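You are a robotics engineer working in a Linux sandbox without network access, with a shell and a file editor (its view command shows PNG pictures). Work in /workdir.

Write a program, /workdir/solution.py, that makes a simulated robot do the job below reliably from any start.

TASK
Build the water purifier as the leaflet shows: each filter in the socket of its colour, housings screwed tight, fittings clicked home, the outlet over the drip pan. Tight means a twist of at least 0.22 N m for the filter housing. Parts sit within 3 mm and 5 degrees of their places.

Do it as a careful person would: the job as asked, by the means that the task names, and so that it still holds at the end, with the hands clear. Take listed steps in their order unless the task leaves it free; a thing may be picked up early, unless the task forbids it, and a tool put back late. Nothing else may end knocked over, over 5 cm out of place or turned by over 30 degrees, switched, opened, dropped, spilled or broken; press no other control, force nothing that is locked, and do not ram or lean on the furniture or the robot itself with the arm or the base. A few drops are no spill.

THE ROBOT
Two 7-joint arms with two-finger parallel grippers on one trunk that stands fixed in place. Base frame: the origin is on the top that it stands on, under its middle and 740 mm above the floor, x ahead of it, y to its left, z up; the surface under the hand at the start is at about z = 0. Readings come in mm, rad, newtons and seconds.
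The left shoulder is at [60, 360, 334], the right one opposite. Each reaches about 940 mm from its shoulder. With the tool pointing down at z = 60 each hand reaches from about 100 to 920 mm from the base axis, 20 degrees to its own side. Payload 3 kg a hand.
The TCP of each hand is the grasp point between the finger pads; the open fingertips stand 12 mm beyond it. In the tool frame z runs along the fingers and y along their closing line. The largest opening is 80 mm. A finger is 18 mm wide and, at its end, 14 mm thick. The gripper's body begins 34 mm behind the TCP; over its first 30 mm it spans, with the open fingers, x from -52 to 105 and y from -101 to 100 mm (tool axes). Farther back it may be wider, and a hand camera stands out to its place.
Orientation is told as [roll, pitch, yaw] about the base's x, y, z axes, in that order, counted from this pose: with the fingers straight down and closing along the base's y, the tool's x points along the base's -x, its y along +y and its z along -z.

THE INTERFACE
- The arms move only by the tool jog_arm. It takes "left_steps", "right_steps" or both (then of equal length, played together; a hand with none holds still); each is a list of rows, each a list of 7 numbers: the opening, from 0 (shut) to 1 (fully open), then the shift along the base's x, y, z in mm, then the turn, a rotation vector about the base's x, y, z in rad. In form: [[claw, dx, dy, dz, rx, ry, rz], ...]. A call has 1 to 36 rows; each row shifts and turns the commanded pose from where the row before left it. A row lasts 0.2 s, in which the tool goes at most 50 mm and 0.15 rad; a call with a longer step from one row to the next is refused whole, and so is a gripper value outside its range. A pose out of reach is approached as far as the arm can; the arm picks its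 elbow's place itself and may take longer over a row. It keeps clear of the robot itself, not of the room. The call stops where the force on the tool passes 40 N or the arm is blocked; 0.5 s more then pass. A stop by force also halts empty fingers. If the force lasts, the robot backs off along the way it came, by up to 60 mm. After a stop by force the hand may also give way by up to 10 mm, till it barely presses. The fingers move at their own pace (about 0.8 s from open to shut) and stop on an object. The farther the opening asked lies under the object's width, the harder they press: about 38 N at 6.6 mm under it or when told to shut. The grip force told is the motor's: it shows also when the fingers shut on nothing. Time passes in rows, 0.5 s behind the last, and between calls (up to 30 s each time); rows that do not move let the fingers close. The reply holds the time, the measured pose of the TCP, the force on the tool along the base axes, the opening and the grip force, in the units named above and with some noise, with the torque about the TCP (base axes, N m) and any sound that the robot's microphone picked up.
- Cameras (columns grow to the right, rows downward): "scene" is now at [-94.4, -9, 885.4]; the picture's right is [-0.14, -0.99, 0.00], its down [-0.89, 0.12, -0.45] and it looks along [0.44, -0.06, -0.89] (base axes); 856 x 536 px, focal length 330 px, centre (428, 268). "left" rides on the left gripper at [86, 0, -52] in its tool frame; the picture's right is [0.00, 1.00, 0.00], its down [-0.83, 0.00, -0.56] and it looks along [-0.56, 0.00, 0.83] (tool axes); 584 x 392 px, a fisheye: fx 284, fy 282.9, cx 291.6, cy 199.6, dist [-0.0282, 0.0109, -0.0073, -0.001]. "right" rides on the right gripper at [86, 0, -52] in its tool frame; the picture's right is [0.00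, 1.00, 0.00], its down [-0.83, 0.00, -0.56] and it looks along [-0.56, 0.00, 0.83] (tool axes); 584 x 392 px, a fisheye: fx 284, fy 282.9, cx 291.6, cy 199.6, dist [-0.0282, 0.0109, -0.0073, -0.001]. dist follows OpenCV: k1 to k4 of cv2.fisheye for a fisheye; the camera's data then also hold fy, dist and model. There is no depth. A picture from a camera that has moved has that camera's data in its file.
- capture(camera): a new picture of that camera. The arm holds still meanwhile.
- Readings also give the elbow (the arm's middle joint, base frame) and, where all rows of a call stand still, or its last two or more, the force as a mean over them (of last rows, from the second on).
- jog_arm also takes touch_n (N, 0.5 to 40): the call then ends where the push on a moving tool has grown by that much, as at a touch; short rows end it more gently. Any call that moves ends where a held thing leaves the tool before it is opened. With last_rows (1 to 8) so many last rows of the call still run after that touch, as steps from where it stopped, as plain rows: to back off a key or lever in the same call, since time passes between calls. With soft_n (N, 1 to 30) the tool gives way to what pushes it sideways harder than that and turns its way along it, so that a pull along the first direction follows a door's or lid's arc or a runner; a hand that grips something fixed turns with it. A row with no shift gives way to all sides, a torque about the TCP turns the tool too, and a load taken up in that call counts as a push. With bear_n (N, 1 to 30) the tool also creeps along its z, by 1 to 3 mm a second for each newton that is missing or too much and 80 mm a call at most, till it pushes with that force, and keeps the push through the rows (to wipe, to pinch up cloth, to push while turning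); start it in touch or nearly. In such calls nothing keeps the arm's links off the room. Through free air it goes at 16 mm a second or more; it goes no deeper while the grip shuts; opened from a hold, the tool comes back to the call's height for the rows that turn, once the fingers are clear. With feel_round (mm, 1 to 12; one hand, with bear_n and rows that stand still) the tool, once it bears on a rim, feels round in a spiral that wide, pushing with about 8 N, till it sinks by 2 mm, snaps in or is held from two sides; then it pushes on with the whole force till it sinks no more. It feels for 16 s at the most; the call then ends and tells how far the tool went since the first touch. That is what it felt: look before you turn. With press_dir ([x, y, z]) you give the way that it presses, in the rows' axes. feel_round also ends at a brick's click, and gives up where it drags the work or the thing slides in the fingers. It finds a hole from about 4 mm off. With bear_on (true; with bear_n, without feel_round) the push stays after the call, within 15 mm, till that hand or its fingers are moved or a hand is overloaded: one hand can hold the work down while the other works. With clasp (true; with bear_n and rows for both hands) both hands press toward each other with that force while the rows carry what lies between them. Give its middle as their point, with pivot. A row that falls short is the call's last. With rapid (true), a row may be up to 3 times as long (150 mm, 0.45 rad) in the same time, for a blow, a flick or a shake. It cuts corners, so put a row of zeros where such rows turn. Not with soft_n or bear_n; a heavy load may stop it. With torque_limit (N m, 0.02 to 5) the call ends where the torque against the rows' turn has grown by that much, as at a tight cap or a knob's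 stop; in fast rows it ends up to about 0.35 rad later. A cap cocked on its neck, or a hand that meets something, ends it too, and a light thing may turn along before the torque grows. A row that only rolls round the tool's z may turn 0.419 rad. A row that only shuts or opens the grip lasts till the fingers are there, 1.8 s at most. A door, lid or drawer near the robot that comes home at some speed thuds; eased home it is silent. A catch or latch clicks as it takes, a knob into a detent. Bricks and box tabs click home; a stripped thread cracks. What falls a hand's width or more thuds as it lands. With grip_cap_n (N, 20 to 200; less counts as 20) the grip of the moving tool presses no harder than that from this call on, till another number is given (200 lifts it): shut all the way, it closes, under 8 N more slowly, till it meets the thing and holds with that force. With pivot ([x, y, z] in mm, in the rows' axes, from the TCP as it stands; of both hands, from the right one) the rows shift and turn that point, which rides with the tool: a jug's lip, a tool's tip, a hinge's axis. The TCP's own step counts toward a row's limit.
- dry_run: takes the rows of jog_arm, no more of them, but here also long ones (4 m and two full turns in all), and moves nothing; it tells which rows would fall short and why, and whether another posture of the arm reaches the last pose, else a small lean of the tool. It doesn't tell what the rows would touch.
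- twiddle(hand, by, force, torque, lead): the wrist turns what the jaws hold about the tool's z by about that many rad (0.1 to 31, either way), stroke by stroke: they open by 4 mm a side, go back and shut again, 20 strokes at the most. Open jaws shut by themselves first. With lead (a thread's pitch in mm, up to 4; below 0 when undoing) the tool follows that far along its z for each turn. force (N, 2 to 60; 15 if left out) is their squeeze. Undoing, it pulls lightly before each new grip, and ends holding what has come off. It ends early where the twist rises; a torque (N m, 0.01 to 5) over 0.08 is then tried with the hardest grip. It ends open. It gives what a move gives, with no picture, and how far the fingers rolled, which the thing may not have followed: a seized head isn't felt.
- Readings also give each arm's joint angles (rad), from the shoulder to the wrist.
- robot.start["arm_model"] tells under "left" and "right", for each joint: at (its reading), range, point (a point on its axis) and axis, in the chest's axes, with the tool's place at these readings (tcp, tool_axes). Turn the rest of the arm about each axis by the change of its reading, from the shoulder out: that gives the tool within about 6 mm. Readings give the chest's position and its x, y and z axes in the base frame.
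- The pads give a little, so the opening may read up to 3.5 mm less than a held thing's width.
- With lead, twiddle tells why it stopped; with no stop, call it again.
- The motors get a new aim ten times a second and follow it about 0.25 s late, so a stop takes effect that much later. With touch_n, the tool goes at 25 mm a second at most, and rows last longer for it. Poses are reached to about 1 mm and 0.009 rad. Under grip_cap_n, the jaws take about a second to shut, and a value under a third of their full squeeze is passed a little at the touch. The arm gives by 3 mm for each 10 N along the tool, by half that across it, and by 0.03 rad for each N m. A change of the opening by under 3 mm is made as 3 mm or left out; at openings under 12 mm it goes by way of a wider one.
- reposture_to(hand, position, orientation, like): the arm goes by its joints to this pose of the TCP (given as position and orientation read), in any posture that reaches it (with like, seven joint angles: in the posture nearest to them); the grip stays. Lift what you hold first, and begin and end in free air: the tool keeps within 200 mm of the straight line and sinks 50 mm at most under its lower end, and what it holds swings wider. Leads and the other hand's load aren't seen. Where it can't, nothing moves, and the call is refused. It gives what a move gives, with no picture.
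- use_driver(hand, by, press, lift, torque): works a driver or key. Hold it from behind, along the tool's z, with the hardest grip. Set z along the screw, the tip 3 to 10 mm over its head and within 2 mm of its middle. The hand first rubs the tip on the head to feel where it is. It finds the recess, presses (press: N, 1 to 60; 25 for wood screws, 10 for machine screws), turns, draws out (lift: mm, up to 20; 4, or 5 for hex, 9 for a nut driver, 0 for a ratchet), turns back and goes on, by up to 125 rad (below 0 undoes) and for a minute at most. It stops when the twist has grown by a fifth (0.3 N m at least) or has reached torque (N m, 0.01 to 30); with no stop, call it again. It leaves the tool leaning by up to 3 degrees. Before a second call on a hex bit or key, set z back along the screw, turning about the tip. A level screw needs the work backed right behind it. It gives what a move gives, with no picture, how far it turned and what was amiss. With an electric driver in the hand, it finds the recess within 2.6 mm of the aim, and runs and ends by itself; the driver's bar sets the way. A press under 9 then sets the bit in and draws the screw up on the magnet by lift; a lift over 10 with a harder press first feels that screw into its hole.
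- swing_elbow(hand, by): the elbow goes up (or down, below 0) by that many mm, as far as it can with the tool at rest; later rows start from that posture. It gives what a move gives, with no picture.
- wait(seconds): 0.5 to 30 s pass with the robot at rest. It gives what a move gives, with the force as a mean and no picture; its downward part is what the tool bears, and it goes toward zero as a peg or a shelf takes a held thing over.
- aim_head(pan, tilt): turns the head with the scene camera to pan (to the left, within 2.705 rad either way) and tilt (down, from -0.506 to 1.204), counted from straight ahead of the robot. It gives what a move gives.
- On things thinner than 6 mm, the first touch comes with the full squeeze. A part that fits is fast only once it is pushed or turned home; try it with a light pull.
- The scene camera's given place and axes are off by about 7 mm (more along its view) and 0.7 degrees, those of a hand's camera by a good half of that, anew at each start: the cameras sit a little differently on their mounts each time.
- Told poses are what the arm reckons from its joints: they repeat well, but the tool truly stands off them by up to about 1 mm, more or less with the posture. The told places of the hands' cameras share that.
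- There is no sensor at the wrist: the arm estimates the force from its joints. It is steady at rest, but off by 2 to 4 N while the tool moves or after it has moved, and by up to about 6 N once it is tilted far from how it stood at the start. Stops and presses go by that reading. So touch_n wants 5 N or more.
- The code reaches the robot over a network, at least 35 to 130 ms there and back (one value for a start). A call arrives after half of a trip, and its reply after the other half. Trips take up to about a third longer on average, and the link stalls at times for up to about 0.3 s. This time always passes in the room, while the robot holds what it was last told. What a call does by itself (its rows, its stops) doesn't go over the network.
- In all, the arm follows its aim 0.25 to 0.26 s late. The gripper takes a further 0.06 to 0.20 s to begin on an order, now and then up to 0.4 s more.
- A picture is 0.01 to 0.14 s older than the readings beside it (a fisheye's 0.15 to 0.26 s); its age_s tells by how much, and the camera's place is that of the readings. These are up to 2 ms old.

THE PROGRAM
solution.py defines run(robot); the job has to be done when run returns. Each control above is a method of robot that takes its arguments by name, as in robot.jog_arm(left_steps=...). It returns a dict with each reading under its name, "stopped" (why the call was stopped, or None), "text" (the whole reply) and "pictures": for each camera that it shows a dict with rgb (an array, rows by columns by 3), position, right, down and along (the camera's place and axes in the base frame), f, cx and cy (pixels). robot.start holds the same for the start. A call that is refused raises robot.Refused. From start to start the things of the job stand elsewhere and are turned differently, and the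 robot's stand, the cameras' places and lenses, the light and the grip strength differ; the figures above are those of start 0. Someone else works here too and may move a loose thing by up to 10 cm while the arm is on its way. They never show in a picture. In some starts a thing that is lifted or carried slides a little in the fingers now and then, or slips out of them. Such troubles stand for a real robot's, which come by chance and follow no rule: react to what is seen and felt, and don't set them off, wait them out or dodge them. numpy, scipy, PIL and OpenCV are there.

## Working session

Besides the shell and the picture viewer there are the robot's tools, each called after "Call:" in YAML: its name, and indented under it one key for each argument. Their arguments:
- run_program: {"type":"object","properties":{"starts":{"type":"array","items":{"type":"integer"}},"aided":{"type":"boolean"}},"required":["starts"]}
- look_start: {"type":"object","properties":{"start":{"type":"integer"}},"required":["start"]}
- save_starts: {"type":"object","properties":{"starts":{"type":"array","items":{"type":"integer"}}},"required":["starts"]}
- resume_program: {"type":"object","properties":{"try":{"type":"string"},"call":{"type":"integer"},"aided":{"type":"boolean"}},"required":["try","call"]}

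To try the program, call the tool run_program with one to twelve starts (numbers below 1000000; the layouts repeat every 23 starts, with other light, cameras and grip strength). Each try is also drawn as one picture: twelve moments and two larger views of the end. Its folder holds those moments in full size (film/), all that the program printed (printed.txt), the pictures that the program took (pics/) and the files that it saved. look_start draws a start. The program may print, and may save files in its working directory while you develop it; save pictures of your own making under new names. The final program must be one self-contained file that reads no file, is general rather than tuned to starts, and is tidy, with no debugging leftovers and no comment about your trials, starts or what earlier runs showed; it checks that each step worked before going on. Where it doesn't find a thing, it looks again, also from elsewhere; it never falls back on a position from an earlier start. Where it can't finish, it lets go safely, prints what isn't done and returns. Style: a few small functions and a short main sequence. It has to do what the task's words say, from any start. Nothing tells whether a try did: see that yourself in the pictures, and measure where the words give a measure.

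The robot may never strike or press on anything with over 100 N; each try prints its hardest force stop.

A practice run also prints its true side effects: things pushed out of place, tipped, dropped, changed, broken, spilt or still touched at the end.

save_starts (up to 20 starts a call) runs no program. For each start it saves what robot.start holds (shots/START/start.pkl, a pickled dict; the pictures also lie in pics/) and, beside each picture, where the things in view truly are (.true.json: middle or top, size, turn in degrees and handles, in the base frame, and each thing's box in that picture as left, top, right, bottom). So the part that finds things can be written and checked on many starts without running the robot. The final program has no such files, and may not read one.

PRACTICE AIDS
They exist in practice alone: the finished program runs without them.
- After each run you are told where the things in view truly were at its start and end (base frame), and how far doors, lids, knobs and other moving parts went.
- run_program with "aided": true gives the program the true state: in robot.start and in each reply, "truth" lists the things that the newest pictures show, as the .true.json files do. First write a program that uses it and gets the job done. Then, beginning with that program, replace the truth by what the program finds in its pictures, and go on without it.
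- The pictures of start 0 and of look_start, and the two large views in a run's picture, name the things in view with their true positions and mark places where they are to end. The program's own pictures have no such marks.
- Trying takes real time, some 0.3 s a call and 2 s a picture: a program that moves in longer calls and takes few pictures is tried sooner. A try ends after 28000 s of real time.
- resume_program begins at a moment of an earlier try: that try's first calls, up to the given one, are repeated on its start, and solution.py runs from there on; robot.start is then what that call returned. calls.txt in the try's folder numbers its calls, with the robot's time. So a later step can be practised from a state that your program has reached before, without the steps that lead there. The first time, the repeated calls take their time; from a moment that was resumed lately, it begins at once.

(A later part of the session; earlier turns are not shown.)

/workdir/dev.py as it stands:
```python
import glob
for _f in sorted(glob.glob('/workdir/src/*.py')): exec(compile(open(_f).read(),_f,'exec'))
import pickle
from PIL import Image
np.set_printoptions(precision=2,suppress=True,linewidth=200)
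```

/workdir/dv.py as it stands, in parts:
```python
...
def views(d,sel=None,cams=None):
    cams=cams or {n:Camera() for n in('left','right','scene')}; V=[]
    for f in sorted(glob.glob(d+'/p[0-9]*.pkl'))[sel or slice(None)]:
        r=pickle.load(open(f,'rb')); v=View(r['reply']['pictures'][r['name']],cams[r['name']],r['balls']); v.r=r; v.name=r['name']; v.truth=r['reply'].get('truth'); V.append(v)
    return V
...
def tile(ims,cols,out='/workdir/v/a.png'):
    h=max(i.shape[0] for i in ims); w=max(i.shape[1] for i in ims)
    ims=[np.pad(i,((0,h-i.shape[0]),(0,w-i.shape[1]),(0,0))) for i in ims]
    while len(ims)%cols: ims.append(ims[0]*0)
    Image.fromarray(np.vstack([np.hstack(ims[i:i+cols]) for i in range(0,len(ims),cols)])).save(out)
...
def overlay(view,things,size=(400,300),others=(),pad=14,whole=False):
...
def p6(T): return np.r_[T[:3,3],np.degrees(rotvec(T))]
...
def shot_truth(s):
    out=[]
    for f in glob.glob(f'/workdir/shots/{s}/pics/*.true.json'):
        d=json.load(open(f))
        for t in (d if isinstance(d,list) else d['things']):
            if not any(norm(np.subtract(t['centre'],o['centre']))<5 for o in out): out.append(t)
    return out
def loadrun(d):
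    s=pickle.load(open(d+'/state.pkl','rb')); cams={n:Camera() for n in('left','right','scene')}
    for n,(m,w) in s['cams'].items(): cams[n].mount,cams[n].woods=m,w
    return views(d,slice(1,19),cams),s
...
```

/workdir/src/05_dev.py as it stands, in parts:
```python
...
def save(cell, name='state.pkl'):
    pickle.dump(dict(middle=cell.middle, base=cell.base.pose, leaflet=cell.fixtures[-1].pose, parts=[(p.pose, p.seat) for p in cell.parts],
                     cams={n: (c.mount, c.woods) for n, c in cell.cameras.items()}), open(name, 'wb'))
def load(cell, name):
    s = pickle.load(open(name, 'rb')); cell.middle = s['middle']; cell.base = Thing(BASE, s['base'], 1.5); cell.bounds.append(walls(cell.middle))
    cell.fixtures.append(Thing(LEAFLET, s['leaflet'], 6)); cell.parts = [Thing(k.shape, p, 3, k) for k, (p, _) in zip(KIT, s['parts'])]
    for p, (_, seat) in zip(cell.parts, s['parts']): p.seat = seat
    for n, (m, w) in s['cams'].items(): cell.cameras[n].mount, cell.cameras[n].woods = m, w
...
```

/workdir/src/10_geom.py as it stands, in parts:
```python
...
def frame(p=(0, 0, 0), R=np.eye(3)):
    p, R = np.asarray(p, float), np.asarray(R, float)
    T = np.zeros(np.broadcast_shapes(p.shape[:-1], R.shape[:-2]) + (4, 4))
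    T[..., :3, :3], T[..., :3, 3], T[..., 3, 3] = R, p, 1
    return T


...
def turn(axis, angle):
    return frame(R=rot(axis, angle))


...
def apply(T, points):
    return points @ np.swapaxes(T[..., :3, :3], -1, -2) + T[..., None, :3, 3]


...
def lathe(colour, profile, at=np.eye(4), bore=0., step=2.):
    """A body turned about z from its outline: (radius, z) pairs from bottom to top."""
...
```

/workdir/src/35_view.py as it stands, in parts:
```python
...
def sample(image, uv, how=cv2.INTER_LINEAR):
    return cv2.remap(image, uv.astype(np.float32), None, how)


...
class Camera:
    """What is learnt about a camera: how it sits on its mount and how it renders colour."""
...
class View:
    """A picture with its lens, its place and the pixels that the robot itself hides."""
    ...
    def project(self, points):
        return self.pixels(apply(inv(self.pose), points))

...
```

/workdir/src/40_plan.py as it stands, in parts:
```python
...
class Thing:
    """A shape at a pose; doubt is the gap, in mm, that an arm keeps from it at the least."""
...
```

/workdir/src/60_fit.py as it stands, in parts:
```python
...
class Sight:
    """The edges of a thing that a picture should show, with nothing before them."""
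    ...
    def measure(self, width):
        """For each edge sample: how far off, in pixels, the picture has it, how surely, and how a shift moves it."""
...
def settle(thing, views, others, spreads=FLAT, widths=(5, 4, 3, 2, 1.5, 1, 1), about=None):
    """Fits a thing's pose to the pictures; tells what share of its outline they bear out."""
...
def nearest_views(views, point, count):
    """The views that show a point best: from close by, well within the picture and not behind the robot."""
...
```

```bash
cd /workdir && cat old/exp_fit1.py old/exp_fit2.py solution.py; cat dv.py fake.py t13.py t18.py
```

```text
import sys; sys.path.insert(0,'/workdir')
from dev import *
def bring(cell,kind,seat,drop,entry,hover):
    for n in range(3):
        part,hold,a,b,home=choose(cell,[p for p in cell.parts if p.kind is kind and p.seat is None],cell.base.pose@seat@shift(z=drop)@kind.alike,hover)
        arm,G=cell.arms[hold[0]],kind.grasps[hold[1]]; part.pose=a.poses[hold]; log('  tilt %.0f'%np.degrees(np.arctan2(G[2,0],-G[2,2])),home)
        take(arm,part,G,a.q[hold]); goal=b.poses[hold]
        hover_over(arm,goal@G,b.q[hold],b.hover)
        arm.reach(shift(z=(entry if home else 0)+12)@goal@inv(arm.held))
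        view=cell.look(arm.side); watch_load(arm,view)
        if home: return arm,part,watch_base(cell,view,goal[:3,3],[part]+[p for p in cell.parts if p.seat is not None])@goal
        arm.jog(shift(z=10)@goal@inv(arm.held)); arm.jog(shift(z=-3)@goal@inv(arm.held),step=3,touch_n=6); say(arm,'down',goal); let_go(arm)
        if part.pose[2,2]>.9: part.pose=frame(part.pose[:3,3]*(1,1,0),rot(2,np.arctan2(part.pose[1,0],part.pose[0,0])))
        log('staged',settle(part,[cell.look(arm.side)],cell.things()),off(cell,part))
def fitting(cell,kind,seat,drop=0,entry=9,hover=60,push=(10,20,30)):
    arm,part,goal=bring(cell,kind,seat,drop,entry,hover)
    arm.jog(shift(z=entry+4)@goal@inv(arm.held)); say(arm,'above',goal)
    arm.jog(shift(z=-3)@goal@inv(arm.held),step=2,touch_n=6); say(arm,'touch',goal)
    for f in push:
        arm.play([np.zeros(6)]*5,bear_n=f,press_dir=[0,0,-1]); say(arm,'bear%d'%f,goal)
    let_go(arm); part.seat=seat; part.pose=goal@shift(z=-drop); part.doubt=2
    cell.look(arm.side); truth_at(cell,seat)
def run(robot):
    cell=Cell(robot); load(cell,'/workdir/runs/013_start0/state.pkl')
    for a in [(KNOB,KNOB_SEAT),(GAUGE,GAUGE_SEAT),(PAN,PAN_SEAT,0,5,60,(10,20)),(GRID,PAN_SEAT@shift(z=2.8),4.5,12,60,(8,)),(JUMPER,JUMPER_SEATS[0]),(OUTLET,OUTLET_SEAT)]:
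        try: fitting(cell,*a)
        except Trouble as e: log('!!',e); break
import sys; sys.path.insert(0,'/workdir')
from dev import *
def bring(cell,kind,seat,drop,entry,hover):
    for n in range(3):
        part,hold,a,b,home=choose(cell,[p for p in cell.parts if p.kind is kind and p.seat is None],cell.base.pose@seat@shift(z=drop)@kind.alike,hover)
        arm,G=cell.arms[hold[0]],kind.grasps[hold[1]]; part.pose=a.poses[hold]; log('  tilt %.0f'%np.degrees(np.arctan2(G[2,0],-G[2,2])),home)
        take(arm,part,G,a.q[hold]); goal=b.poses[hold]
        hover_over(arm,goal@G,b.q[hold],b.hover)
        arm.reach(shift(z=(entry if home else 0)+12)@goal@inv(arm.held))
        view=cell.look(arm.side); watch_load(arm,view)
        if home: return arm,part,watch_base(cell,view,goal[:3,3],[part]+[p for p in cell.parts if p.seat is not None])@goal
        arm.jog(shift(z=10)@goal@inv(arm.held)); arm.jog(shift(z=-3)@goal@inv(arm.held),step=3,touch_n=6); say(arm,'down',goal); let_go(arm)
        if part.pose[2,2]>.9: part.pose=frame(part.pose[:3,3]*(1,1,0),rot(2,np.arctan2(part.pose[1,0],part.pose[0,0])))
        log('staged',settle(part,[cell.look(arm.side)],cell.things()),off(cell,part))
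def fitting(cell,kind,seat,drop=0,entry=9,hover=60,push=(10,15,20,25,30)):
    arm,part,goal=bring(cell,kind,seat,drop,entry,hover)
    arm.jog(shift(z=entry+4)@goal@inv(arm.held)); say(arm,'above',goal)
    arm.jog(shift(z=-3)@goal@inv(arm.held),step=2,touch_n=6); say(arm,'touch',goal)
    for f in push:
        arm.play([np.zeros(6)]*5,bear_n=f,press_dir=[0,0,-1]); say(arm,'bear%d'%f,goal)
    let_go(arm); part.seat=seat; part.pose=goal@shift(z=-drop); part.doubt=2
    cell.look(arm.side); truth_at(cell,seat)

def gasket(cell,seat):
    arm,part,goal=bring(cell,GASKET,seat,20.5,4,60)
    arm.jog(shift(z=6)@goal@inv(arm.held)); say(arm,'above',goal)
    arm.jog(shift(z=-5)@goal@inv(arm.held),step=2,touch_n=5); say(arm,'touch',goal)
    let_go(arm); part.seat=seat; part.pose=goal@shift(z=-20.5); part.doubt=2
    cell.look(arm.side); truth_at(cell,seat)
def run(robot):
    cell=Cell(robot); load(cell,'/workdir/runs/017_start2/state.pkl'); k=1; seat=SEATS[k]
    gasket(cell,seat)
    fitting(cell,FILTERS[k],seat,0,22,70,(10,20))
    arm,part,goal=bring(cell,HOUSING,seat@shift(z=8),0,90,120)
    arm.jog(shift(z=20)@goal@inv(arm.held),step=5,touch_n=6); say(arm,'over',goal)
    arm.jog(shift(z=-3)@goal@inv(arm.held),step=2,touch_n=6); say(arm,'touch',goal)
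    arm.play([np.zeros(6)]*5,bear_n=10,press_dir=[0,0,-1]); say(arm,'bear',goal)
    let_go(arm); part.seat=seat; cell.look(arm.side); truth_at(cell,seat)
    top=frame(goal[:3,3]*(1,1,0)+(0,0,part.pose[2,3]))
    tools=top@ALL_ROUND@grasp(0,0,92); costs,q=rate(arm.side,arm.clutter(part),tools,hand_balls(68),50); i=np.argmin(costs+.5*(q[:,6]+.8)**2); log(costs.round(1),q[i])
    arm.grip(68); hover_over(arm,tools[i],q[i],50); arm.reach(shift(z=25)@tools[i]); arm.jog(tools[i],touch_n=8)
    save(cell); pickle.dump((goal,tools[i],arm.side),open('h.pkl','wb')); cell.call('wait',seconds=.5); log('resume here',cell.reading['time'])
    for stroke in range(8):
        arm.grip(0); arm.held=inv(arm.tool)@top if stroke==0 else arm.held
        for n in range(4):
            st=arm.play([[0,0,0,0,0,-.1]]*6+[np.zeros(6)]*2,bear_n=8,torque_limit=.15); say(arm,'turn',goal)
            if st: break
        if st: break
        arm.grip(68); arm.play([[0,0,0,0,0,.4]]*6)
    arm.grip(68); arm.jog(shift(z=60)@arm.tool); cell.look(arm.side); truth_at(cell,seat)
import sys; sys.path.insert(0,'/workdir')
from dev import *
def run(robot):
    cell=Cell(robot); load(cell,'/workdir/runs/021_start2/state.pkl'); goal,tool,side=pickle.load(open('/workdir/runs/021_start2/h.pkl','rb'))
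    arm=[a for a in cell.arms if a.side==side][0]; arm.held=inv(arm.tool)@goal@shift(z=10)
    for tq in (.3,.3,.45,.7,1.1,1.6):
        cell.call('twiddle',hand=side,by=10,force=30,torque=tq,lead=4); say(arm,'tw%.2f'%tq,goal); log(arm.joints)
        cell.look('right'); TRUTH[:]=robot.capture(camera='scene')['truth']; truth_at(cell,SEATS[1])
from dev import *
import dev,os
def views(d,sel=None,cams=None):
    cams=cams or {n:Camera() for n in('left','right','scene')}; V=[]
    for f in sorted(glob.glob(d+'/p[0-9]*.pkl'))[sel or slice(None)]:
        r=pickle.load(open(f,'rb')); v=View(r['reply']['pictures'][r['name']],cams[r['name']],r['balls']); v.r=r; v.name=r['name']; v.truth=r['reply'].get('truth'); V.append(v)
    return V
def u8(a,g=1.4): return np.clip(a*g,0,255).astype(np.uint8)
def tile(ims,cols,out='/workdir/v/a.png'):
    h=max(i.shape[0] for i in ims); w=max(i.shape[1] for i in ims)
    ims=[np.pad(i,((0,h-i.shape[0]),(0,w-i.shape[1]),(0,0))) for i in ims]
    while len(ims)%cols: ims.append(ims[0]*0)
    Image.fromarray(np.vstack([np.hstack(ims[i:i+cols]) for i in range(0,len(ims),cols)])).save(out)
def truths(V):
    out=[]
    for v in V:
        for t in v.truth or []:
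            if not any(t['name']==o['name'] and norm(np.subtract(t['centre'],o['centre']))<5 for o in out): out.append(t)
    return out
def overlay(view,things,size=(400,300),others=(),pad=14,whole=False):
    S=[Sight(view,t,[o for o in others if o is not t]) for t in things]
    uv=np.vstack([view.project(apply(s.thing.pose,s.edges[:,:3])) for s in S])
    if not len(uv): return np.zeros((size[1],size[0],3),np.uint8)
    lo=np.maximum(uv.min(0)-pad,0).astype(int); hi=(uv.max(0)+pad).astype(int)
    if whole: lo=np.zeros(2,int); hi=np.array(view.open.shape[::-1])
    im=u8(view.rgb[lo[1]:hi[1],lo[0]:hi[0]]); s=min(size[0]/im.shape[1],size[1]/im.shape[0])
    im=cv2.resize(im,None,fx=s,fy=s,interpolation=cv2.INTER_CUBIC)
    for p in (uv-lo+.5)*s-.5: cv2.circle(im,(int(p[0]*16),int(p[1]*16)),9,(255,0,255),-1,cv2.LINE_AA,4)
    return im[::-1,::-1].copy()
def mid(d): return np.array([float(x) for x in [l for l in open(d+'/printed.txt') if l.startswith('table')][0].split('[')[1].split(']')[0].split()])
def p6(T): return np.r_[T[:3,3],np.degrees(rotvec(T))]
import json
def rundir(s): return [d for r in('013','017','018','019') for d in glob.glob(f'/workdir/runs/{r}_start{s}')][0]
def shot_truth(s):
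    out=[]
    for f in glob.glob(f'/workdir/shots/{s}/pics/*.true.json'):
        d=json.load(open(f))
        for t in (d if isinstance(d,list) else d['things']):
            if not any(norm(np.subtract(t['centre'],o['centre']))<5 for o in out): out.append(t)
    return out
def loadrun(d):
    s=pickle.load(open(d+'/state.pkl','rb')); cams={n:Camera() for n in('left','right','scene')}
    for n,(m,w) in s['cams'].items(): cams[n].mount,cams[n].woods=m,w
    return views(d,slice(1,19),cams),s
def sheet(d,sel,cols=3,size=(438,294),out='/workdir/v/a.png'):
    V=[v for i,v in enumerate(views(d),1) if i in sel]
    tile([cv2.resize(u8(v.rgb,1.25)[::-1,::-1] if v.name!='scene' else u8(v.rgb,1.25),size,interpolation=cv2.INTER_AREA) for v in V],cols,out)
# kinematic stand-in for the robot: catches coding errors before a real try
from dev import *
class Fake:
    class Refused(Exception): pass
    def __init__(s,n):
        s.start=pickle.load(open(f'/workdir/shots/{n}/start.pkl','rb')); s.r=dict(s.start); s.r['stopped']=None
    def set(s,h,q):
        T=link_frames(h,np.array(q))[1]; s.r=dict(s.r); s.r['time']+=1+np.abs(np.array(s.r[h+'_joint angles'])-q).max()/.6
        s.r[h+'_joint angles']=list(q); s.r[h+'_position']=list(T[:3,3]); s.r[h+'_orientation']=list(Rotation.from_matrix((T@DOWN)[:3,:3]).as_euler('xyz')); return s.r
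    def reposture_to(s,hand,position,orientation,like): return s.set(hand,like)
    def jog_arm(s,**k):
        for h in MIRROR:
            for row in k.get(h+'_steps',[]):
                q=np.array(s.r[h+'_joint angles']); T=link_frames(h,q)[1]; T=frame(T[:3,3]+row[1:4],nudge([0,0,0,*row[4:]])[:3,:3]@T[:3,:3])
                s.set(h,follow(h,q,T)[0]); s.r[h+'_finger_gap']=row[0]*80
        return s.r
    def aim_head(s,**k): return s.r
    def wait(s,**k): return s.r
    def capture(s,camera): return s.start
from t11 import *
from fake import Fake
SEQ=[(GASKET,s,20.5,60) for s in SEATS]+[(f,s,0,70) for f,s in zip(FILTERS,SEATS)]+[(HOUSING,s@shift(z=8),0,120) for s in SEATS]+[(JUMPER,s,0,60) for s in JUMPER_SEATS]+[(KNOB,KNOB_SEAT,0,60),(GAUGE,GAUGE_SEAT,0,60),(PAN,PAN_SEAT,0,60),(GRID,PAN_SEAT@shift(z=2.8),4.5,60),(OUTLET,OUTLET_SEAT,0,60)]
for st in map(int,sys.argv[1:]):
    V,s=loadrun(f'runs/013_start{st}'); m=s['middle']
    cell=Cell(Fake(st)); load(cell,f'runs/013_start{st}/state.pkl')
    for p in cell.parts: p.pose=None
    recognise(V,cell.things(),cell.parts,m[:2]-TABLE/2+20,m[:2]+TABLE/2-20); save(cell,f'runs/013_start{st}/state.pkl')
    for kind,seat,drop,hover in SEQ:
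        for n in range(3):
            t0=time.time()
            try: part,hold,a,b,home=choose(cell,[p for p in cell.parts if p.kind is kind and p.seat is None],cell.base.pose@seat@shift(z=drop)@kind.alike,hover)
            except Trouble as e: print('!!',e); break
            G=kind.grasps[hold[1]]; print('     arm',hold[0],'tilt %.0f'%np.degrees(np.arctan2(-G[2,0],-G[2,2])),'%.1f %.1f'%(a.costs[hold],b.costs[hold]),'home' if home else p6(b.poses[hold]),'%.1fs'%(time.time()-t0))
            part.pose=b.poses[hold]
            if home: part.seat=seat; part.pose=part.pose@shift(z=-drop); part.doubt=2; break
            if part.pose[2,2]>.9: part.pose=frame(part.pose[:3,3],rot(2,np.arctan2(part.pose[1,0],part.pose[0,0])))
from dv import *
from scipy.optimize import least_squares
for s in range(26):
    for t in shot_truth(s):
        if 'outlet' in t['name']: print(s,t)
s=pickle.load(open('runs/017_start2/state.pkl','rb')); cams={n:Camera() for n in('left','right','scene')}
for n,(m,w) in s['cams'].items(): cams[n].mount,cams[n].woods=m,w
V=views('runs/020_start2',slice(12,15),cams); V0,_=loadrun('runs/017_start2')
o=Thing(OUTLET.shape,s['parts'][-1][0],0,OUTLET); seat=Thing(OUTLET.shape,s['base']@OUTLET_SEAT,0,OUTLET)
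N=nearest_views(V0,o.middle,2)
tile([overlay(V[0],[o],(600,450)),overlay(V[2],[seat],(600,450))]+[overlay(v,[o],(600,450)) for v in N],2)
```

```bash
cd /workdir && ls v | head -80; ls runs; ls runs/020_start2 runs/022_start2; cat runs/022_start2/log.txt | cut -c1-260; python -c "
from dv import *
for t in shot_truth(0): print(t)
" | cut -c1-330
```

```text
a.png
b.png
c.png
m0.png
m1.png
m2.png
m3.png
002_start1
004_start0
005_start0
006_start0
007_start0
008_start0
009_start0
010_start0
011_start0
011_start23
011_start46
012_start0
012_start1
012_start10
012_start17
012_start21
012_start4
013_start0
013_start17
013_start4
014_start0
015_start0
016_start0
017_start1
017_start2
017_start3
017_start5
017_start6
017_start7
017_start8
018_start10
018_start11
018_start12
018_start13
018_start14
018_start15
018_start9
019_start16
019_start18
019_start19
019_start20
019_start21
019_start22
020_start2
021_start2
022_start2
runs/020_start2:
calls.txt
film
film.png
log.txt
p001.pkl
p002.pkl
p003.pkl
p004.pkl
p005.pkl
p006.pkl
p007.pkl
p008.pkl
p009.pkl
p010.pkl
p011.pkl
p012.pkl
p013.pkl
p014.pkl
p015.pkl
pics
printed.txt
solution.py

runs/022_start2:
calls.txt
film
film.png
log.txt
p001.pkl
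p002.pkl
p003.pkl
p004.pkl
p005.pkl
p006.pkl
pics
printed.txt
solution.py
    tw0.30 t235 [ -0.8    1.34   4.71  -0.19   0.76 -33.29] F [-0.4 -0.2  1.3] M [-0.03 -0.07  0.11] gap 72.0 None ['fingers rolled: 10.001', 'strokes: 5']
[ 0.27  0.2   0.6   2.41 -0.23  0.56 -1.09]
    truth gasket [-1.55 -0.63  4.09] yaw 25.0 tilt 0 [40.0, 48.0]
    truth carbon filter [-1.52 -0.62 48.09] yaw 136.0 tilt 0 [40.0, 136.0]
    truth filter housing [-1.51 -0.62 62.09] yaw 132.0 tilt 0 [52.0, 153.0]
    tw0.30 t264 [  -2.06    1.05    1.61   -0.93    1.14 -131.73] F [ 0.1  0.1 -1. ] M [ 0.04 -0.09 -0.05] gap 72.3 the twist at the wrist rose to the torque asked for ['fingers rolled: 5.079', 'strokes: 4']
[-0.07  0.3   0.93  2.4  -0.44  0.59 -2.67]
    truth gasket [-1.55 -0.63  4.09] yaw 25.0 tilt 0 [40.0, 48.0]
    truth carbon filter [-1.52 -0.62 48.09] yaw 136.0 tilt 0 [40.0, 136.0]
    truth filter housing [-1.51 -0.62 58.09] yaw 158.0 tilt 0 [48.0, 149.0]
    tw0.45 t278 [  -1.64    1.22    1.51   -0.86    1.48 -147.02] F [ 0.6  0.1 -0.1] M [ 0.04  0.   -0.06] gap 72.3 the twist at the wrist rose to the torque asked for ['fingers rolled: 0.262', 'strokes: 2']
[-0.13  0.32  0.98  2.4  -0.48  0.59 -2.91]
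    truth gasket [-1.55 -0.63  4.09] yaw 25.0 tilt 0 [40.0, 48.0]
    truth carbon filter [-1.52 -0.62 48.09] yaw 136.0 tilt 0 [40.0, 136.0]
    truth filter housing [-1.51 -0.62 58.09] yaw 157.0 tilt 0 [48.0, 149.0]
    tw0.70 t303 [  0.31   1.15   2.21   0.44  -0.24 -16.39] F [ 0.6 -0.3  0. ] M [-0.04 -0.01 -0.05] gap 71.1 the twist at the wrist rose to the torque asked for ['fingers rolled: 0.873', 'strokes: 3']
[ 0.25  0.21  0.62  2.41 -0.22  0.56 -0.81]
    truth gasket [-1.55 -0.63  4.09] yaw 25.0 tilt 0 [40.0, 48.0]
    truth carbon filter [-1.52 -0.62 48.09] yaw 136.0 tilt 0 [40.0, 136.0]
    truth filter housing [-1.51 -0.62 58.09] yaw 157.0 tilt 0 [48.0, 149.0]
    tw1.10 t319 [  0.34  -0.52   2.3   -0.19  -0.4  -61.59] F [ 0.9  0.5 -0.6] M [-0.05  0.03  0.07] gap 72.0 the twist at the wrist rose to the torque asked for ['fingers rolled: 0.768', 'strokes: 2']
[ 0.13  0.24  0.73  2.4  -0.28  0.59 -1.56]
    truth gasket [-1.55 -0.63  4.09] yaw 25.0 tilt 0 [40.0, 48.0]
    truth carbon filter [-1.52 -0.62 48.09] yaw 136.0 tilt 0 [40.0, 136.0]
    truth filter housing [-1.51 -0.62 58.09] yaw 157.0 tilt 0 [48.0, 149.0]
    tw1.60 t370 [   1.26   -6.23   20.21    0.44   -0.6  -130.47] F [1.5 0.1 0.7] M [-0.06  0.08  0.04] gap 79.8 the force on the tool passed its limit at 40 N (the readings are from after the stop); the commanded pose is now the measured one ['stops so far: 1
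[-0.15  0.24  1.01  2.4  -0.33  0.65 -2.73]
    truth gasket [22.42  1.72  4.07] yaw 19.0 tilt 0 [40.0, 48.0]
    truth carbon filter [22.45  1.74 48.07] yaw 132.0 tilt 0 [40.0, 136.0]
    truth filter housing [22.45  1.74 58.07] yaw 149.0 tilt 0 [48.0, 149.0]
{'name': 'purifier base', 'centre': [335.0, -150.0, 31.0], 'size': [380.0, 200.0, 62.0], 'yaw': -90.0, 'tilt': 0, 'foot_top_z': [0.0, 62.0], 'box': [387, 225, 526, 304]}
{'name': 'gasket', 'centre': [222.0, 152.0, 4.0], 'size': [57.0, 57.0, 8.0], 'yaw': 126.0, 'tilt': 0, 'foot_top_z': [0.0, 8.0], 'box': [343, 305, 364, 325]}
{'name': 'sediment filter', 'centre': [475.0, -150.0, 48.0], 'size': [36.0, 36.0, 96.0], 'yaw': -61.0, 'tilt': 0, 'foot_top_z': [0.0, 96.0], 'box': [440, 205, 454, 232]}
{'name': 'gasket', 'centre': [162.0, -126.0, 4.0], 'size': [57.0, 57.0, 8.0], 'yaw': -73.0, 'tilt': 0, 'foot_top_z': [0.0, 8.0], 'box': [445, 312, 466, 333]}
{'name': 'carbon filter', 'centre': [407.0, 145.0, 48.0], 'size': [36.0, 36.0, 96.0], 'yaw': -2.0, 'tilt': 0, 'foot_top_z': [0.0, 96.0], 'box': [341, 236, 360, 262]}
{'name': 'gasket', 'centre': [123.0, -27.0, 4.0], 'size': [57.0, 57.0, 8.0], 'yaw': 76.0, 'tilt': 0, 'foot_top_z': [0.0, 8.0], 'box': [411, 330, 433, 352]}
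{'name': 'membrane filter', 'centre': [368.0, 82.0, 48.0], 'size': [36.0, 36.0, 96.0], 'yaw': -120.0, 'tilt': 0, 'foot_top_z': [0.0, 96.0], 'box': [364, 245, 382, 271]}
{'name': 'gasket', 'centre': [143.0, -585.0, 4.0], 'size': [57.0, 57.0, 8.0], 'yaw': 117.0, 'tilt': 0, 'foot_top_z': [0.0, 8.0]}
{'name': 'mineral filter', 'centre': [503.0, -351.0, 48.0], 'size': [36.0, 36.0, 96.0], 'yaw': 84.0, 'tilt': 0, 'foot_top_z': [0.0, 96.0], 'box': [500, 190, 518, 218]}
{'name': 'drip pan', 'centre': [412.0, -464.0, 9.0], 'size': [71.0, 55.0, 18.0], 'yaw': 74.0, 'tilt': 0, 'foot_top_z': [0.0, 18.0], 'box': [536, 222, 561, 241]}
{'name': 'drip grid', 'centre': [491.0, 84.0, 10.0], 'size': [62.0, 46.0, 20.0], 'yaw': -29.0, 'tilt': 0, 'foot_top_z': [0.0, 20.0], 'box': [360, 218, 383, 242]}
{'name': 'filter housing', 'centre': [458.0, 217.0, 29.0], 'size': [58.0, 58.0, 101.0], 'yaw': -17.0, 'tilt': 89, 'foot_top_z': [-1.0, 58.0], 'box': [313, 222, 341, 260]}
{'name': 'filter housing', 'centre': [535.0, -479.0, 29.0], 'size': [58.0, 58.0, 101.0], 'yaw': 6.0, 'tilt': 89, 'foot_top_z': [-1.0, 58.0], 'box': [529, 178, 558, 213]}
{'name': 'filter housing', 'centre': [589.0, 202.0, 29.0], 'size': [58.0, 58.0, 101.0], 'yaw': -70.0, 'tilt': 89, 'foot_top_z': [-1.0, 58.0], 'box': [314, 192, 351, 219]}
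{'name': 'filter housing', 'centre': [293.0, -397.0, 29.0], 'size': [58.0, 58.0, 101.0], 'yaw': -3.0, 'tilt': 89, 'foot_top_z': [-1.0, 58.0], 'box': [527, 245, 554, 284]}
{'name': 'pressure gauge', 'centre': [176.0, -374.0, 13.0], 'size': [40.0, 40.0, 26.0], 'yaw': -160.0, 'tilt': 0, 'foot_top_z': [0.0, 26.0]}
```

View /workdir/start0/pics/000_scene.png

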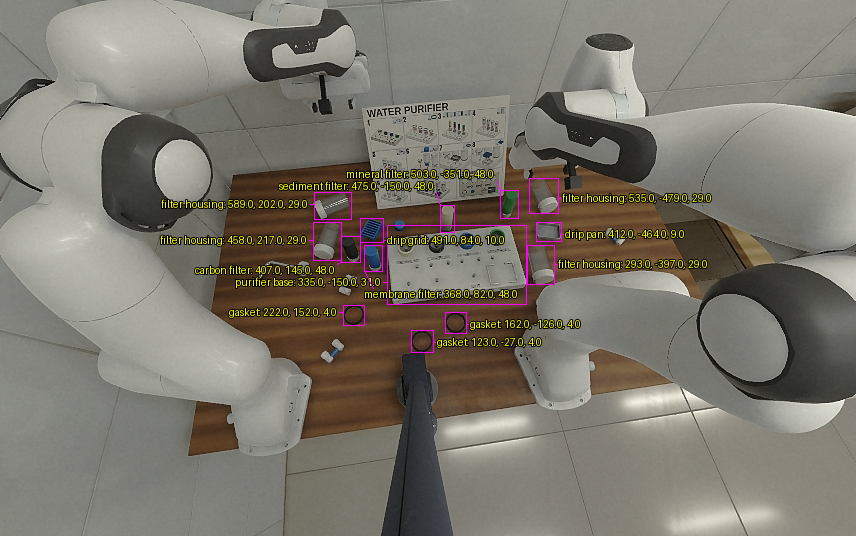

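```bash
cd /workdir && ls runs/004_start0 runs/005_start0 runs/007_start0 runs/004_start0/pics runs/005_start0/pics; python t18.py | cut -c1-250
```

```text
runs/004_start0:
base0.pkl
base1.pkl
base2.pkl
calls.txt
film
film.png
leaf_-150_140.pkl
leaf_-150_230.pkl
leaf_-150_50.pkl
leaf_-250_140.pkl
leaf_-250_230.pkl
leaf_-250_50.pkl
leaf_-50_140.pkl
leaf_-50_230.pkl
leaf_-50_50.pkl
pics
printed.txt
solution.py

runs/004_start0/pics:
000_left.json
000_left.png
000_right.json
000_right.png
000_scene.json
000_scene.png
005_right.json
005_right.png
007_right.json
007_right.png
009_right.json
009_right.png
011_right.json
011_right.png
014_right.json
014_right.png
016_right.json
016_right.png
018_right.json
018_right.png
020_right.json
020_right.png
023_right.json
023_right.png
025_right.json
025_right.png
027_right.json
027_right.png
030_right.json
030_right.png

runs/005_start0:
base_-0.7_1.1.pkl
base_-1.5_1.1.pkl
base_0.7_1.1.pkl
base_0_1.1.pkl
base_1.5_1.1.pkl
calls.txt
film
film.png
gask_-0.5_0.85.pkl
gask_-1.5_0.85.pkl
gauge_0_1.4.pkl
gauge_1.5_1.4.pkl
grid_-1_1.0.pkl
grid_0_1.0.pkl
grid_1_1.0.pkl
hous_-1_0.85.pkl
hous_0_0.85.pkl
hous_1_0.85.pkl
jump_-0.5_0.85.pkl
jump_-1.5_0.85.pkl
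jump_0.5_0.85.pkl
jump_1.5_0.85.pkl
jumpl_-0.5_1.0.pkl
jumpl_-1.5_1.0.pkl
jumpl_0.5_1.0.pkl
jumpl_1.5_1.0.pkl
knob_-1_1.0.pkl
knob_0_1.0.pkl
leaf_-150_130.pkl
leaf_-150_215.pkl
leaf_-260_130.pkl
leaf_-260_215.pkl
leaf_-40_130.pkl
leaf_-40_215.pkl
pan_-1_0.85.pkl
pan_0_0.85.pkl
pan_1_0.85.pkl
pics
printed.txt
sock_-1_0.9.pkl
sock_0_0.9.pkl
sock_1_0.9.pkl
solution.py
spout_-0.5_0.85.pkl
spout_-1.5_0.85.pkl
spout_0.5_0.85.pkl
spout_1.5_0.85.pkl
tray_-1_0.9.pkl
tray_0_0.9.pkl
tray_1_0.9.pkl

runs/005_start0/pics:
000_left.json
000_left.png
000_right.json
000_right.png
000_scene.json
000_scene.png
005_right.json
005_right.png
007_right.json
007_right.png
010_right.json
010_right.png
012_right.json
012_right.png
014_right.json
014_right.png
016_right.json
016_right.png
020_right.json
020_right.png
023_right.json
023_right.png
025_right.json
025_right.png
027_right.json
027_right.png
030_right.json
030_right.png
034_right.json
034_right.png
036_right.json
036_right.png
038_right.json
038_right.png
042_right.json
042_right.png
044_right.json
044_right.png
046_right.json
046_right.png
050_right.json
050_right.png
052_right.json
052_right.png
055_right.json
055_right.png
059_right.json
059_right.png
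061_right.json
061_right.png
063_right.json
063_right.png
066_right.json
066_right.png
070_right.json
070_right.png
072_right.json
072_right.png
074_right.json
074_right.png
078_right.json
078_right.png
080_right.json
080_right.png
085_left.json
085_left.png
088_left.json
088_left.png
090_left.json
090_left.png
092_left.json
092_left.png
095_left.json
095_left.png
098_left.json
098_left.png
100_left.json
100_left.png
102_left.json
102_left.png
105_left.json
105_left.png
107_left.json
107_left.png
112_left.json
112_left.png
115_left.json
115_left.png
117_left.json
117_left.png
121_left.json
121_left.png
123_left.json
123_left.png

runs/007_start0:
base_l.pkl
calls.txt
film
film.png
g_a.pkl
g_b.pkl
g_c.pkl
g_d.pkl
g_e.pkl
g_side.pkl
pics
post_a.pkl
post_b.pkl
printed.txt
room_-0.9.pkl
room_0.9.pkl
room_0.pkl
room_1.57.pkl
shut.pkl
solution.py
spout_1.5_0.85.pkl
tray_2_1.0.pkl
```

View /workdir/v/a.png

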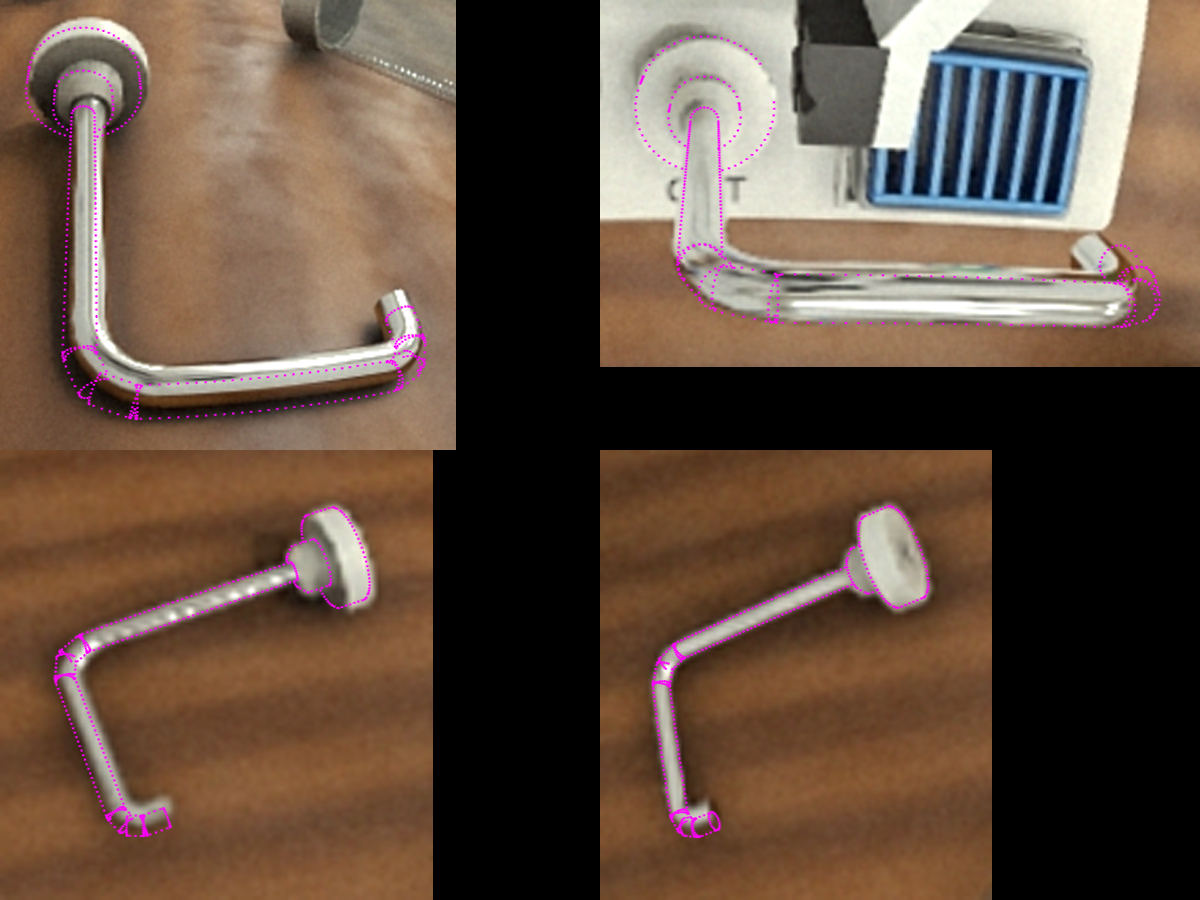

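```bash
cd /workdir && cat > t19.py <<'EOF'
from dv import *
import sys
from scipy.optimize import minimize
def cams_of(d):
    s=pickle.load(open(d+'/state.pkl','rb')); cams={n:Camera() for n in('left','right','scene')}
    for n,(m,w) in s['cams'].items(): cams[n].mount,cams[n].woods=m,w
    return s,cams
def raw(f,cams):
    r=pickle.load(open(f,'rb'))
    pics=r['pictures'] if 'pictures' in r else r
    if 'rgb' in pics: 
        return pics
    return pics
if __name__=='__main__':
    r=pickle.load(open('runs/005_start0/spout_0.5_0.85.pkl','rb')); print(type(r), list(r)[:12] if isinstance(r,dict) else [type(x) for x in r])
EOF
python t19.py; cat xlib.py | head -50; grep -n "spout" runs/005_start0/solution.py runs/007_start0/solution.py; ls runs/005_start0/pics | grep left.png
```

```text
<class 'dict'> ['stopped', 'text', 'taken', 'truth', 'pictures']
import numpy as np, pickle, time
from scipy.spatial.transform import Rotation as Rot
R0=np.diag([-1.,1,-1])
def rpy(o): return Rot.from_euler('xyz',o).as_matrix()@R0
def torpy(R): return Rot.from_matrix(R@R0).as_euler('xyz')
def rv(v): return Rot.from_rotvec(v).as_matrix()
def Rz(a): return rv([0,0,a])
def Ry(a): return rv([0,a,0])
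def Rx(a): return rv([a,0,0])
class X:
    def __init__(s,robot):
        s.r=robot; s.last=robot.start; s.n=0
        s.claw={h:min(1,robot.start[h+'_finger_gap']/80) for h in('left','right')}
    def pose(s,h): return np.array(s.last[h+'_position']),rpy(s.last[h+'_orientation'])
    def call(s,name,**k):
        s.last=getattr(s.r,name)(**k); return s.last
    def show(s,h,tag=''):
        L=s.last
        print(tag,'t',L['time'],L[h+'_position'],L[h+'_orientation'],'F',L[h+'_force'],'M',L[h+'_moment'],'gap',L[h+'_finger_gap'],L[h+'_finger_force'],'stop',L['stopped'],[l for l in L['text'].split('\n') if not l.startswith(('left_','right_','time','chest','head'))])
    def go(s,h,p=None,R=None,claw=None,step=40,rstep=0.13,**k):
        p0,Ra=s.pose(h)
        p=p0 if p is None else np.array(p,float); R=Ra if R is None else R
        if claw is not None: s.claw[h]=claw
        w=Rot.from_matrix(R@Ra.T).as_rotvec(); d=p-p0
        n=int(max(1,np.ceil(np.linalg.norm(d)/step),np.ceil(np.linalg.norm(w)/rstep)))
        rows=[[s.claw[h],*(d/n),*(w/n)]]*n
        while rows:
            r=s.call('jog_arm',**{h+'_steps':[[float(x) for x in q] for q in rows[:36]]},**k); rows=rows[36:]
            if r['stopped']: print("STOP",r["stopped"][:90]); break
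        return r
    def rel(s,h,d,**k): return s.go(h,s.pose(h)[0]+np.array(d,float),**k)
    def grip(s,h,c,**k):
        s.claw[h]=c
        return s.call('jog_arm',**{h+'_steps':[[c,0,0,0,0,0,0]]},**k)
    def cap(s,c,name=None):
        r=s.r.capture(camera=c)
        if name: pickle.dump(r,open(name+'.pkl','wb'))
        return r['pictures'][c]
    def lookat(s,h,target,dist,yaw,elev,**k):
        # camera looks along direction (yaw, elev below horizontal) at target
        R=Rz(yaw)@Ry(elev-np.arctan2(.8258,.5639))@R0
        a=R@np.array([-.5639,0,.8258])
        p=np.array(target)-a*dist-R@np.array([86,0,-52])
        return s.go(h,p,R,**k)
import kin
def _jump(s,h,p,R,q=None):
    if q is None:
        if not len(kin.ik(h,p,R,400)): print('NOIK',np.round(p)); return None
        q=kin.best(h,p,R)
    t=s.last['time']; q0=np.array(s.last[h+'_joint angles'])
runs/005_start0/solution.py:32:    views(h,'spout',[360,340,10],(-1.5,-.5,.5,1.5),200)
runs/007_start0/solution.py:28:    views(h,'spout',[372,356,10],(-.5,.5,1.5),220)
000_left.png
085_left.png
088_left.png
090_left.png
092_left.png
095_left.png
098_left.png
100_left.png
102_left.png
105_left.png
107_left.png
112_left.png
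115_left.png
117_left.png
121_left.png
123_left.png
```

```bash
cd /workdir && cat > t19.py <<'EOF'
from dv import *
import sys
def cams_of(d):
    s=pickle.load(open(d+'/state.pkl','rb')); cams={n:Camera() for n in('left','right','scene')}
    for n,(m,w) in s['cams'].items(): cams[n].mount,cams[n].woods=m,w
    return s,cams
def raw(f,cams):
    r=pickle.load(open(f,'rb')); n=list(r['pictures'])[0]
    return View(r['pictures'][n],cams[n],np.zeros((0,4)))
if __name__=='__main__':
    s,cams=cams_of('runs/013_start0')
    V=[raw(f,cams) for f in sorted(glob.glob('runs/00[57]_start0/spout*.pkl'))]
    o=Thing(OUTLET.shape,s['parts'][-1][0],0,OUTLET); print(p6(o.pose), o.pose)
    print(settle(o,V,[],(10,10,3,.1,.1,.1))); print(o.pose)
    tile([overlay(v,[o],(560,420)) for v in V],3)
EOF
python t19.py
```

```text
[374.9  282.97  19.96  24.58 123.3  107.24] [[ -0.92   0.05   0.38 374.9 ]
 [  0.38   0.13   0.91 282.97]
 [ -0.     0.99  -0.14  19.96]
 [  0.     0.     0.     1.  ]]
0.6715938347403615
[[ -0.92   0.05   0.39 374.58]
 [  0.4    0.1    0.91 281.37]
 [  0.01   0.99  -0.11  21.02]
 [  0.     0.     0.     1.  ]]
```

View /workdir/v/a.png

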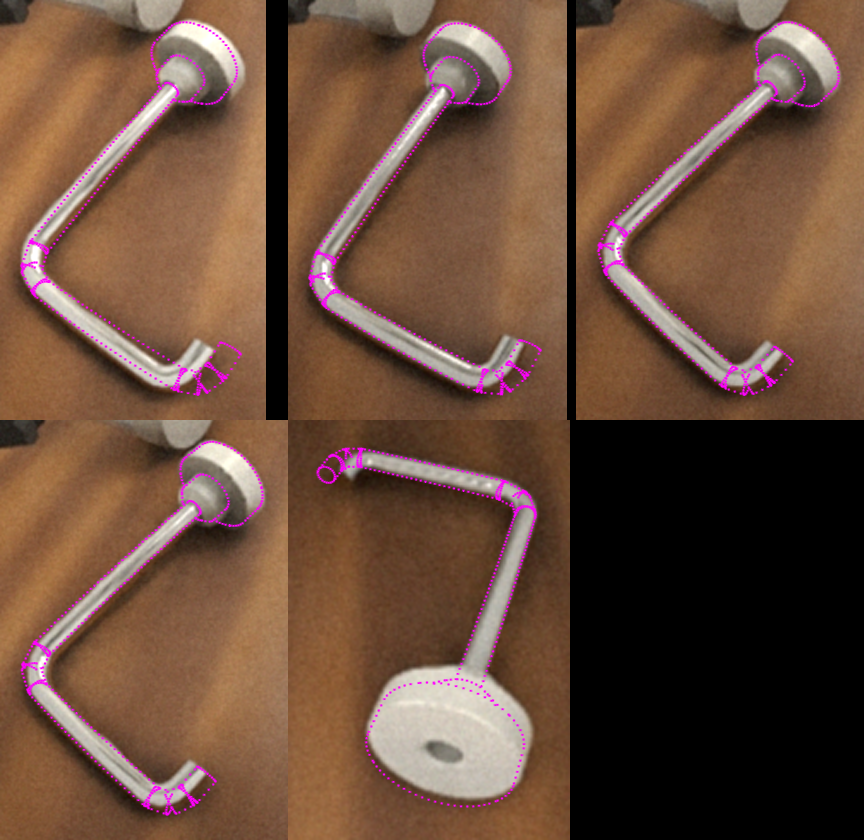

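```bash
cd /workdir && cat > t20.py <<'EOF'
from t19 import *
import dev
def shape(r,H,L,zt,b1,b2,fr,fh,br,bh):
    a=np.linspace(0,np.pi/2,3)
    bends=[(0,bh)]+[(b1-b1*np.cos(t),H-b1+b1*np.sin(t)) for t in a]+[(L-b2+b2*np.sin(t),H-b2+b2*np.cos(t)) for t in a]+[(L,zt)]
    return ([lathe(WHITE,[(fr-1,0),(fr,1),(fr,fh-1),(fr-1,fh)]),lathe(WHITE,[(br,fh),(br,bh-3),(br-3,bh)])]
            +[rod(STEEL,(x,0,z),(u,0,w),r) for (x,z),(u,w) in zip(bends,bends[1:])])
s0,c0=cams_of('runs/013_start0'); s2,c2=cams_of('runs/017_start2')
A=[raw(f,c0) for f in sorted(glob.glob('runs/00[57]_start0/spout*.pkl'))]
V=views('runs/020_start2',slice(12,15),c2)
def near(d,s): 
    W,_=loadrun(d); return nearest_views(W,s['parts'][-1][0][:3,3],3)
sets=[([v],s0['parts'][-1][0],(4,4,.7,.01,.01,.03)) for v in A]+[([V[0]]+near('runs/017_start2',s2),s2['parts'][-1][0],(6,6,2,.05,.05,.05)),([V[2]],s2['base']@OUTLET_SEAT,(1,1,.3,.003,.003,.05))]
P=np.array([4.3,126,76,108,12,8,20,13,10,25.])
def score(P,poses,refit=(3,2,2,1.5,1,1)):
    sh=shape(*P); tot=0; out=[]
    for (vs,_,sp),pose in zip(sets,poses):
        o=Thing(sh,pose,0,OUTLET); S=[Sight(v,o) for v in vs]
        fit(S,[(o,sp,frame(o.middle))],refit)
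        for s in S:
            off,w,_,_=s.measure(1.5); tot+=(np.exp(-.5*off**2)*np.minimum(w,.25)*4).mean()/len(S)**.5
        out.append(o.pose)
    return tot,out
poses=[p for _,p,_ in sets]
best,poses=score(P,poses,(8,6,4,3,2,2,1.5,1,1)); print(best)
for it,mul in enumerate((2,1,1,.5)):
    for i,d in enumerate((.2,1,1,1,1,1,.3,.7,.4,1)):
        best,poses=score(P,poses,(1.5,1))
        for sg in(1,-1):
            while True:
                Q=P.copy(); Q[i]+=sg*d*mul; b,ps=score(Q,poses,(1.5,1))
                if b>best+.002: best,P,poses=b,Q,ps
                else: break
    print(best,P,flush=True)
for p in poses: print(p[2])
sh=shape(*P)
tile([overlay(v,[Thing(sh,p,0,OUTLET)],(460,420)) for (vs,_,_),p in zip(sets,poses) for v in vs[:2]],4)
EOF
time python t20.py
```

```text
4.431164088890074
5.402483834187185 [  3.5 126.   76.  108.   12.    8.   21.2  13.   11.6  25. ]
5.572883232481382 [  3.5 126.   75.  109.   15.    7.   21.2  13.   11.2  26. ]
5.578801354721989 [  3.5 126.   75.  109.   15.    7.   21.2  13.   11.2  26. ]
5.594766465054984 [  3.5 126.   75.  109.   14.5   7.   21.2  13.   11.   26. ]
[-0.02  0.99 -0.11 21.81]
[-0.02  0.99 -0.11 21.2 ]
[-0.01  0.99 -0.11 20.7 ]
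[-0.02  0.99 -0.11 20.79]
[-0.02  0.99 -0.12 21.5 ]
[-0.    0.99 -0.11 21.74]
[-0.    0.    1.   39.61]
real	0m40.487s
user	0m40.317s
sys	0m0.100s
```

View /workdir/v/a.png

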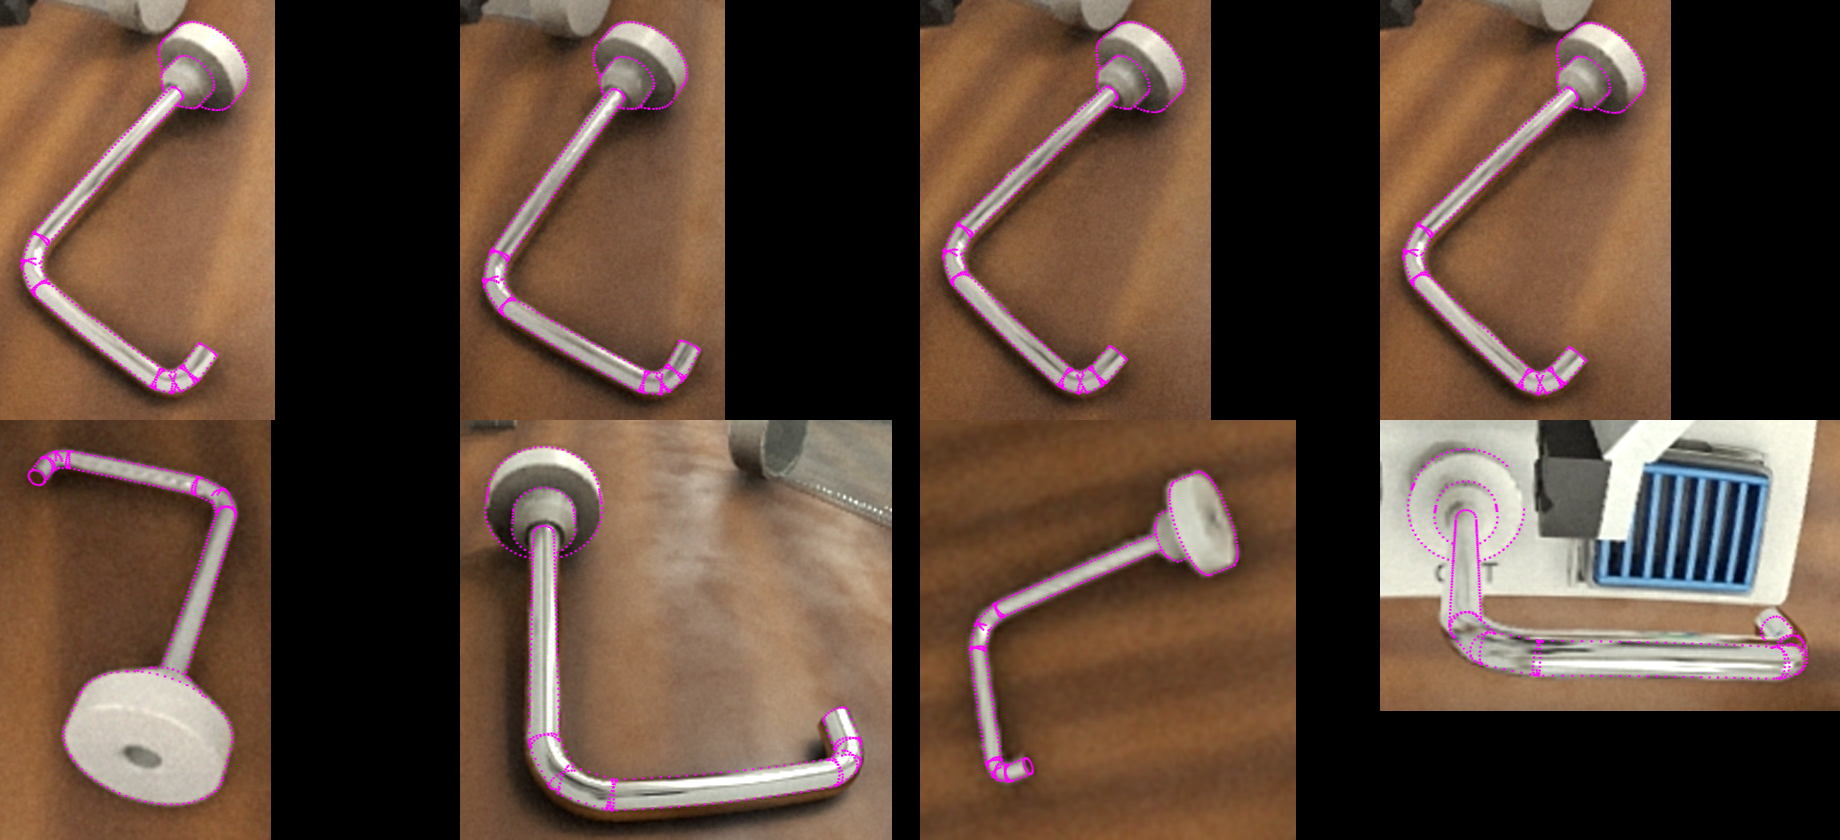

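```bash
cd /workdir && python - <<'EOF'
from t19 import *
s,cams=cams_of('runs/013_start0')
L=s['leaflet']@turn(0,-.52)
fs=sorted(glob.glob('runs/005_start0/leaf*.pkl')); V=[raw(f,cams) for f in fs]
x,z=np.meshgrid(np.arange(-210,210,.28),np.arange(301,4,-.28)); P=apply(L,np.stack([x,0*x,z],-1))
best=np.full(x.shape,1e9); im=np.zeros(x.shape+(3,),np.float32)
for v in V:
    uv=v.project(P); d=norm(uv-(292,185),axis=-1)+1e4*(sample(v.open,uv,cv2.INTER_NEAREST)==0)+1e3*(uv[...,1]>270)
    m=d<best; im[m]=sample(v.rgb,uv,cv2.INTER_CUBIC)[m]; best=np.minimum(best,d)
Image.fromarray(u8(im,1.2)).save('v/a.png')
EOF
```

```text
(no output)
```

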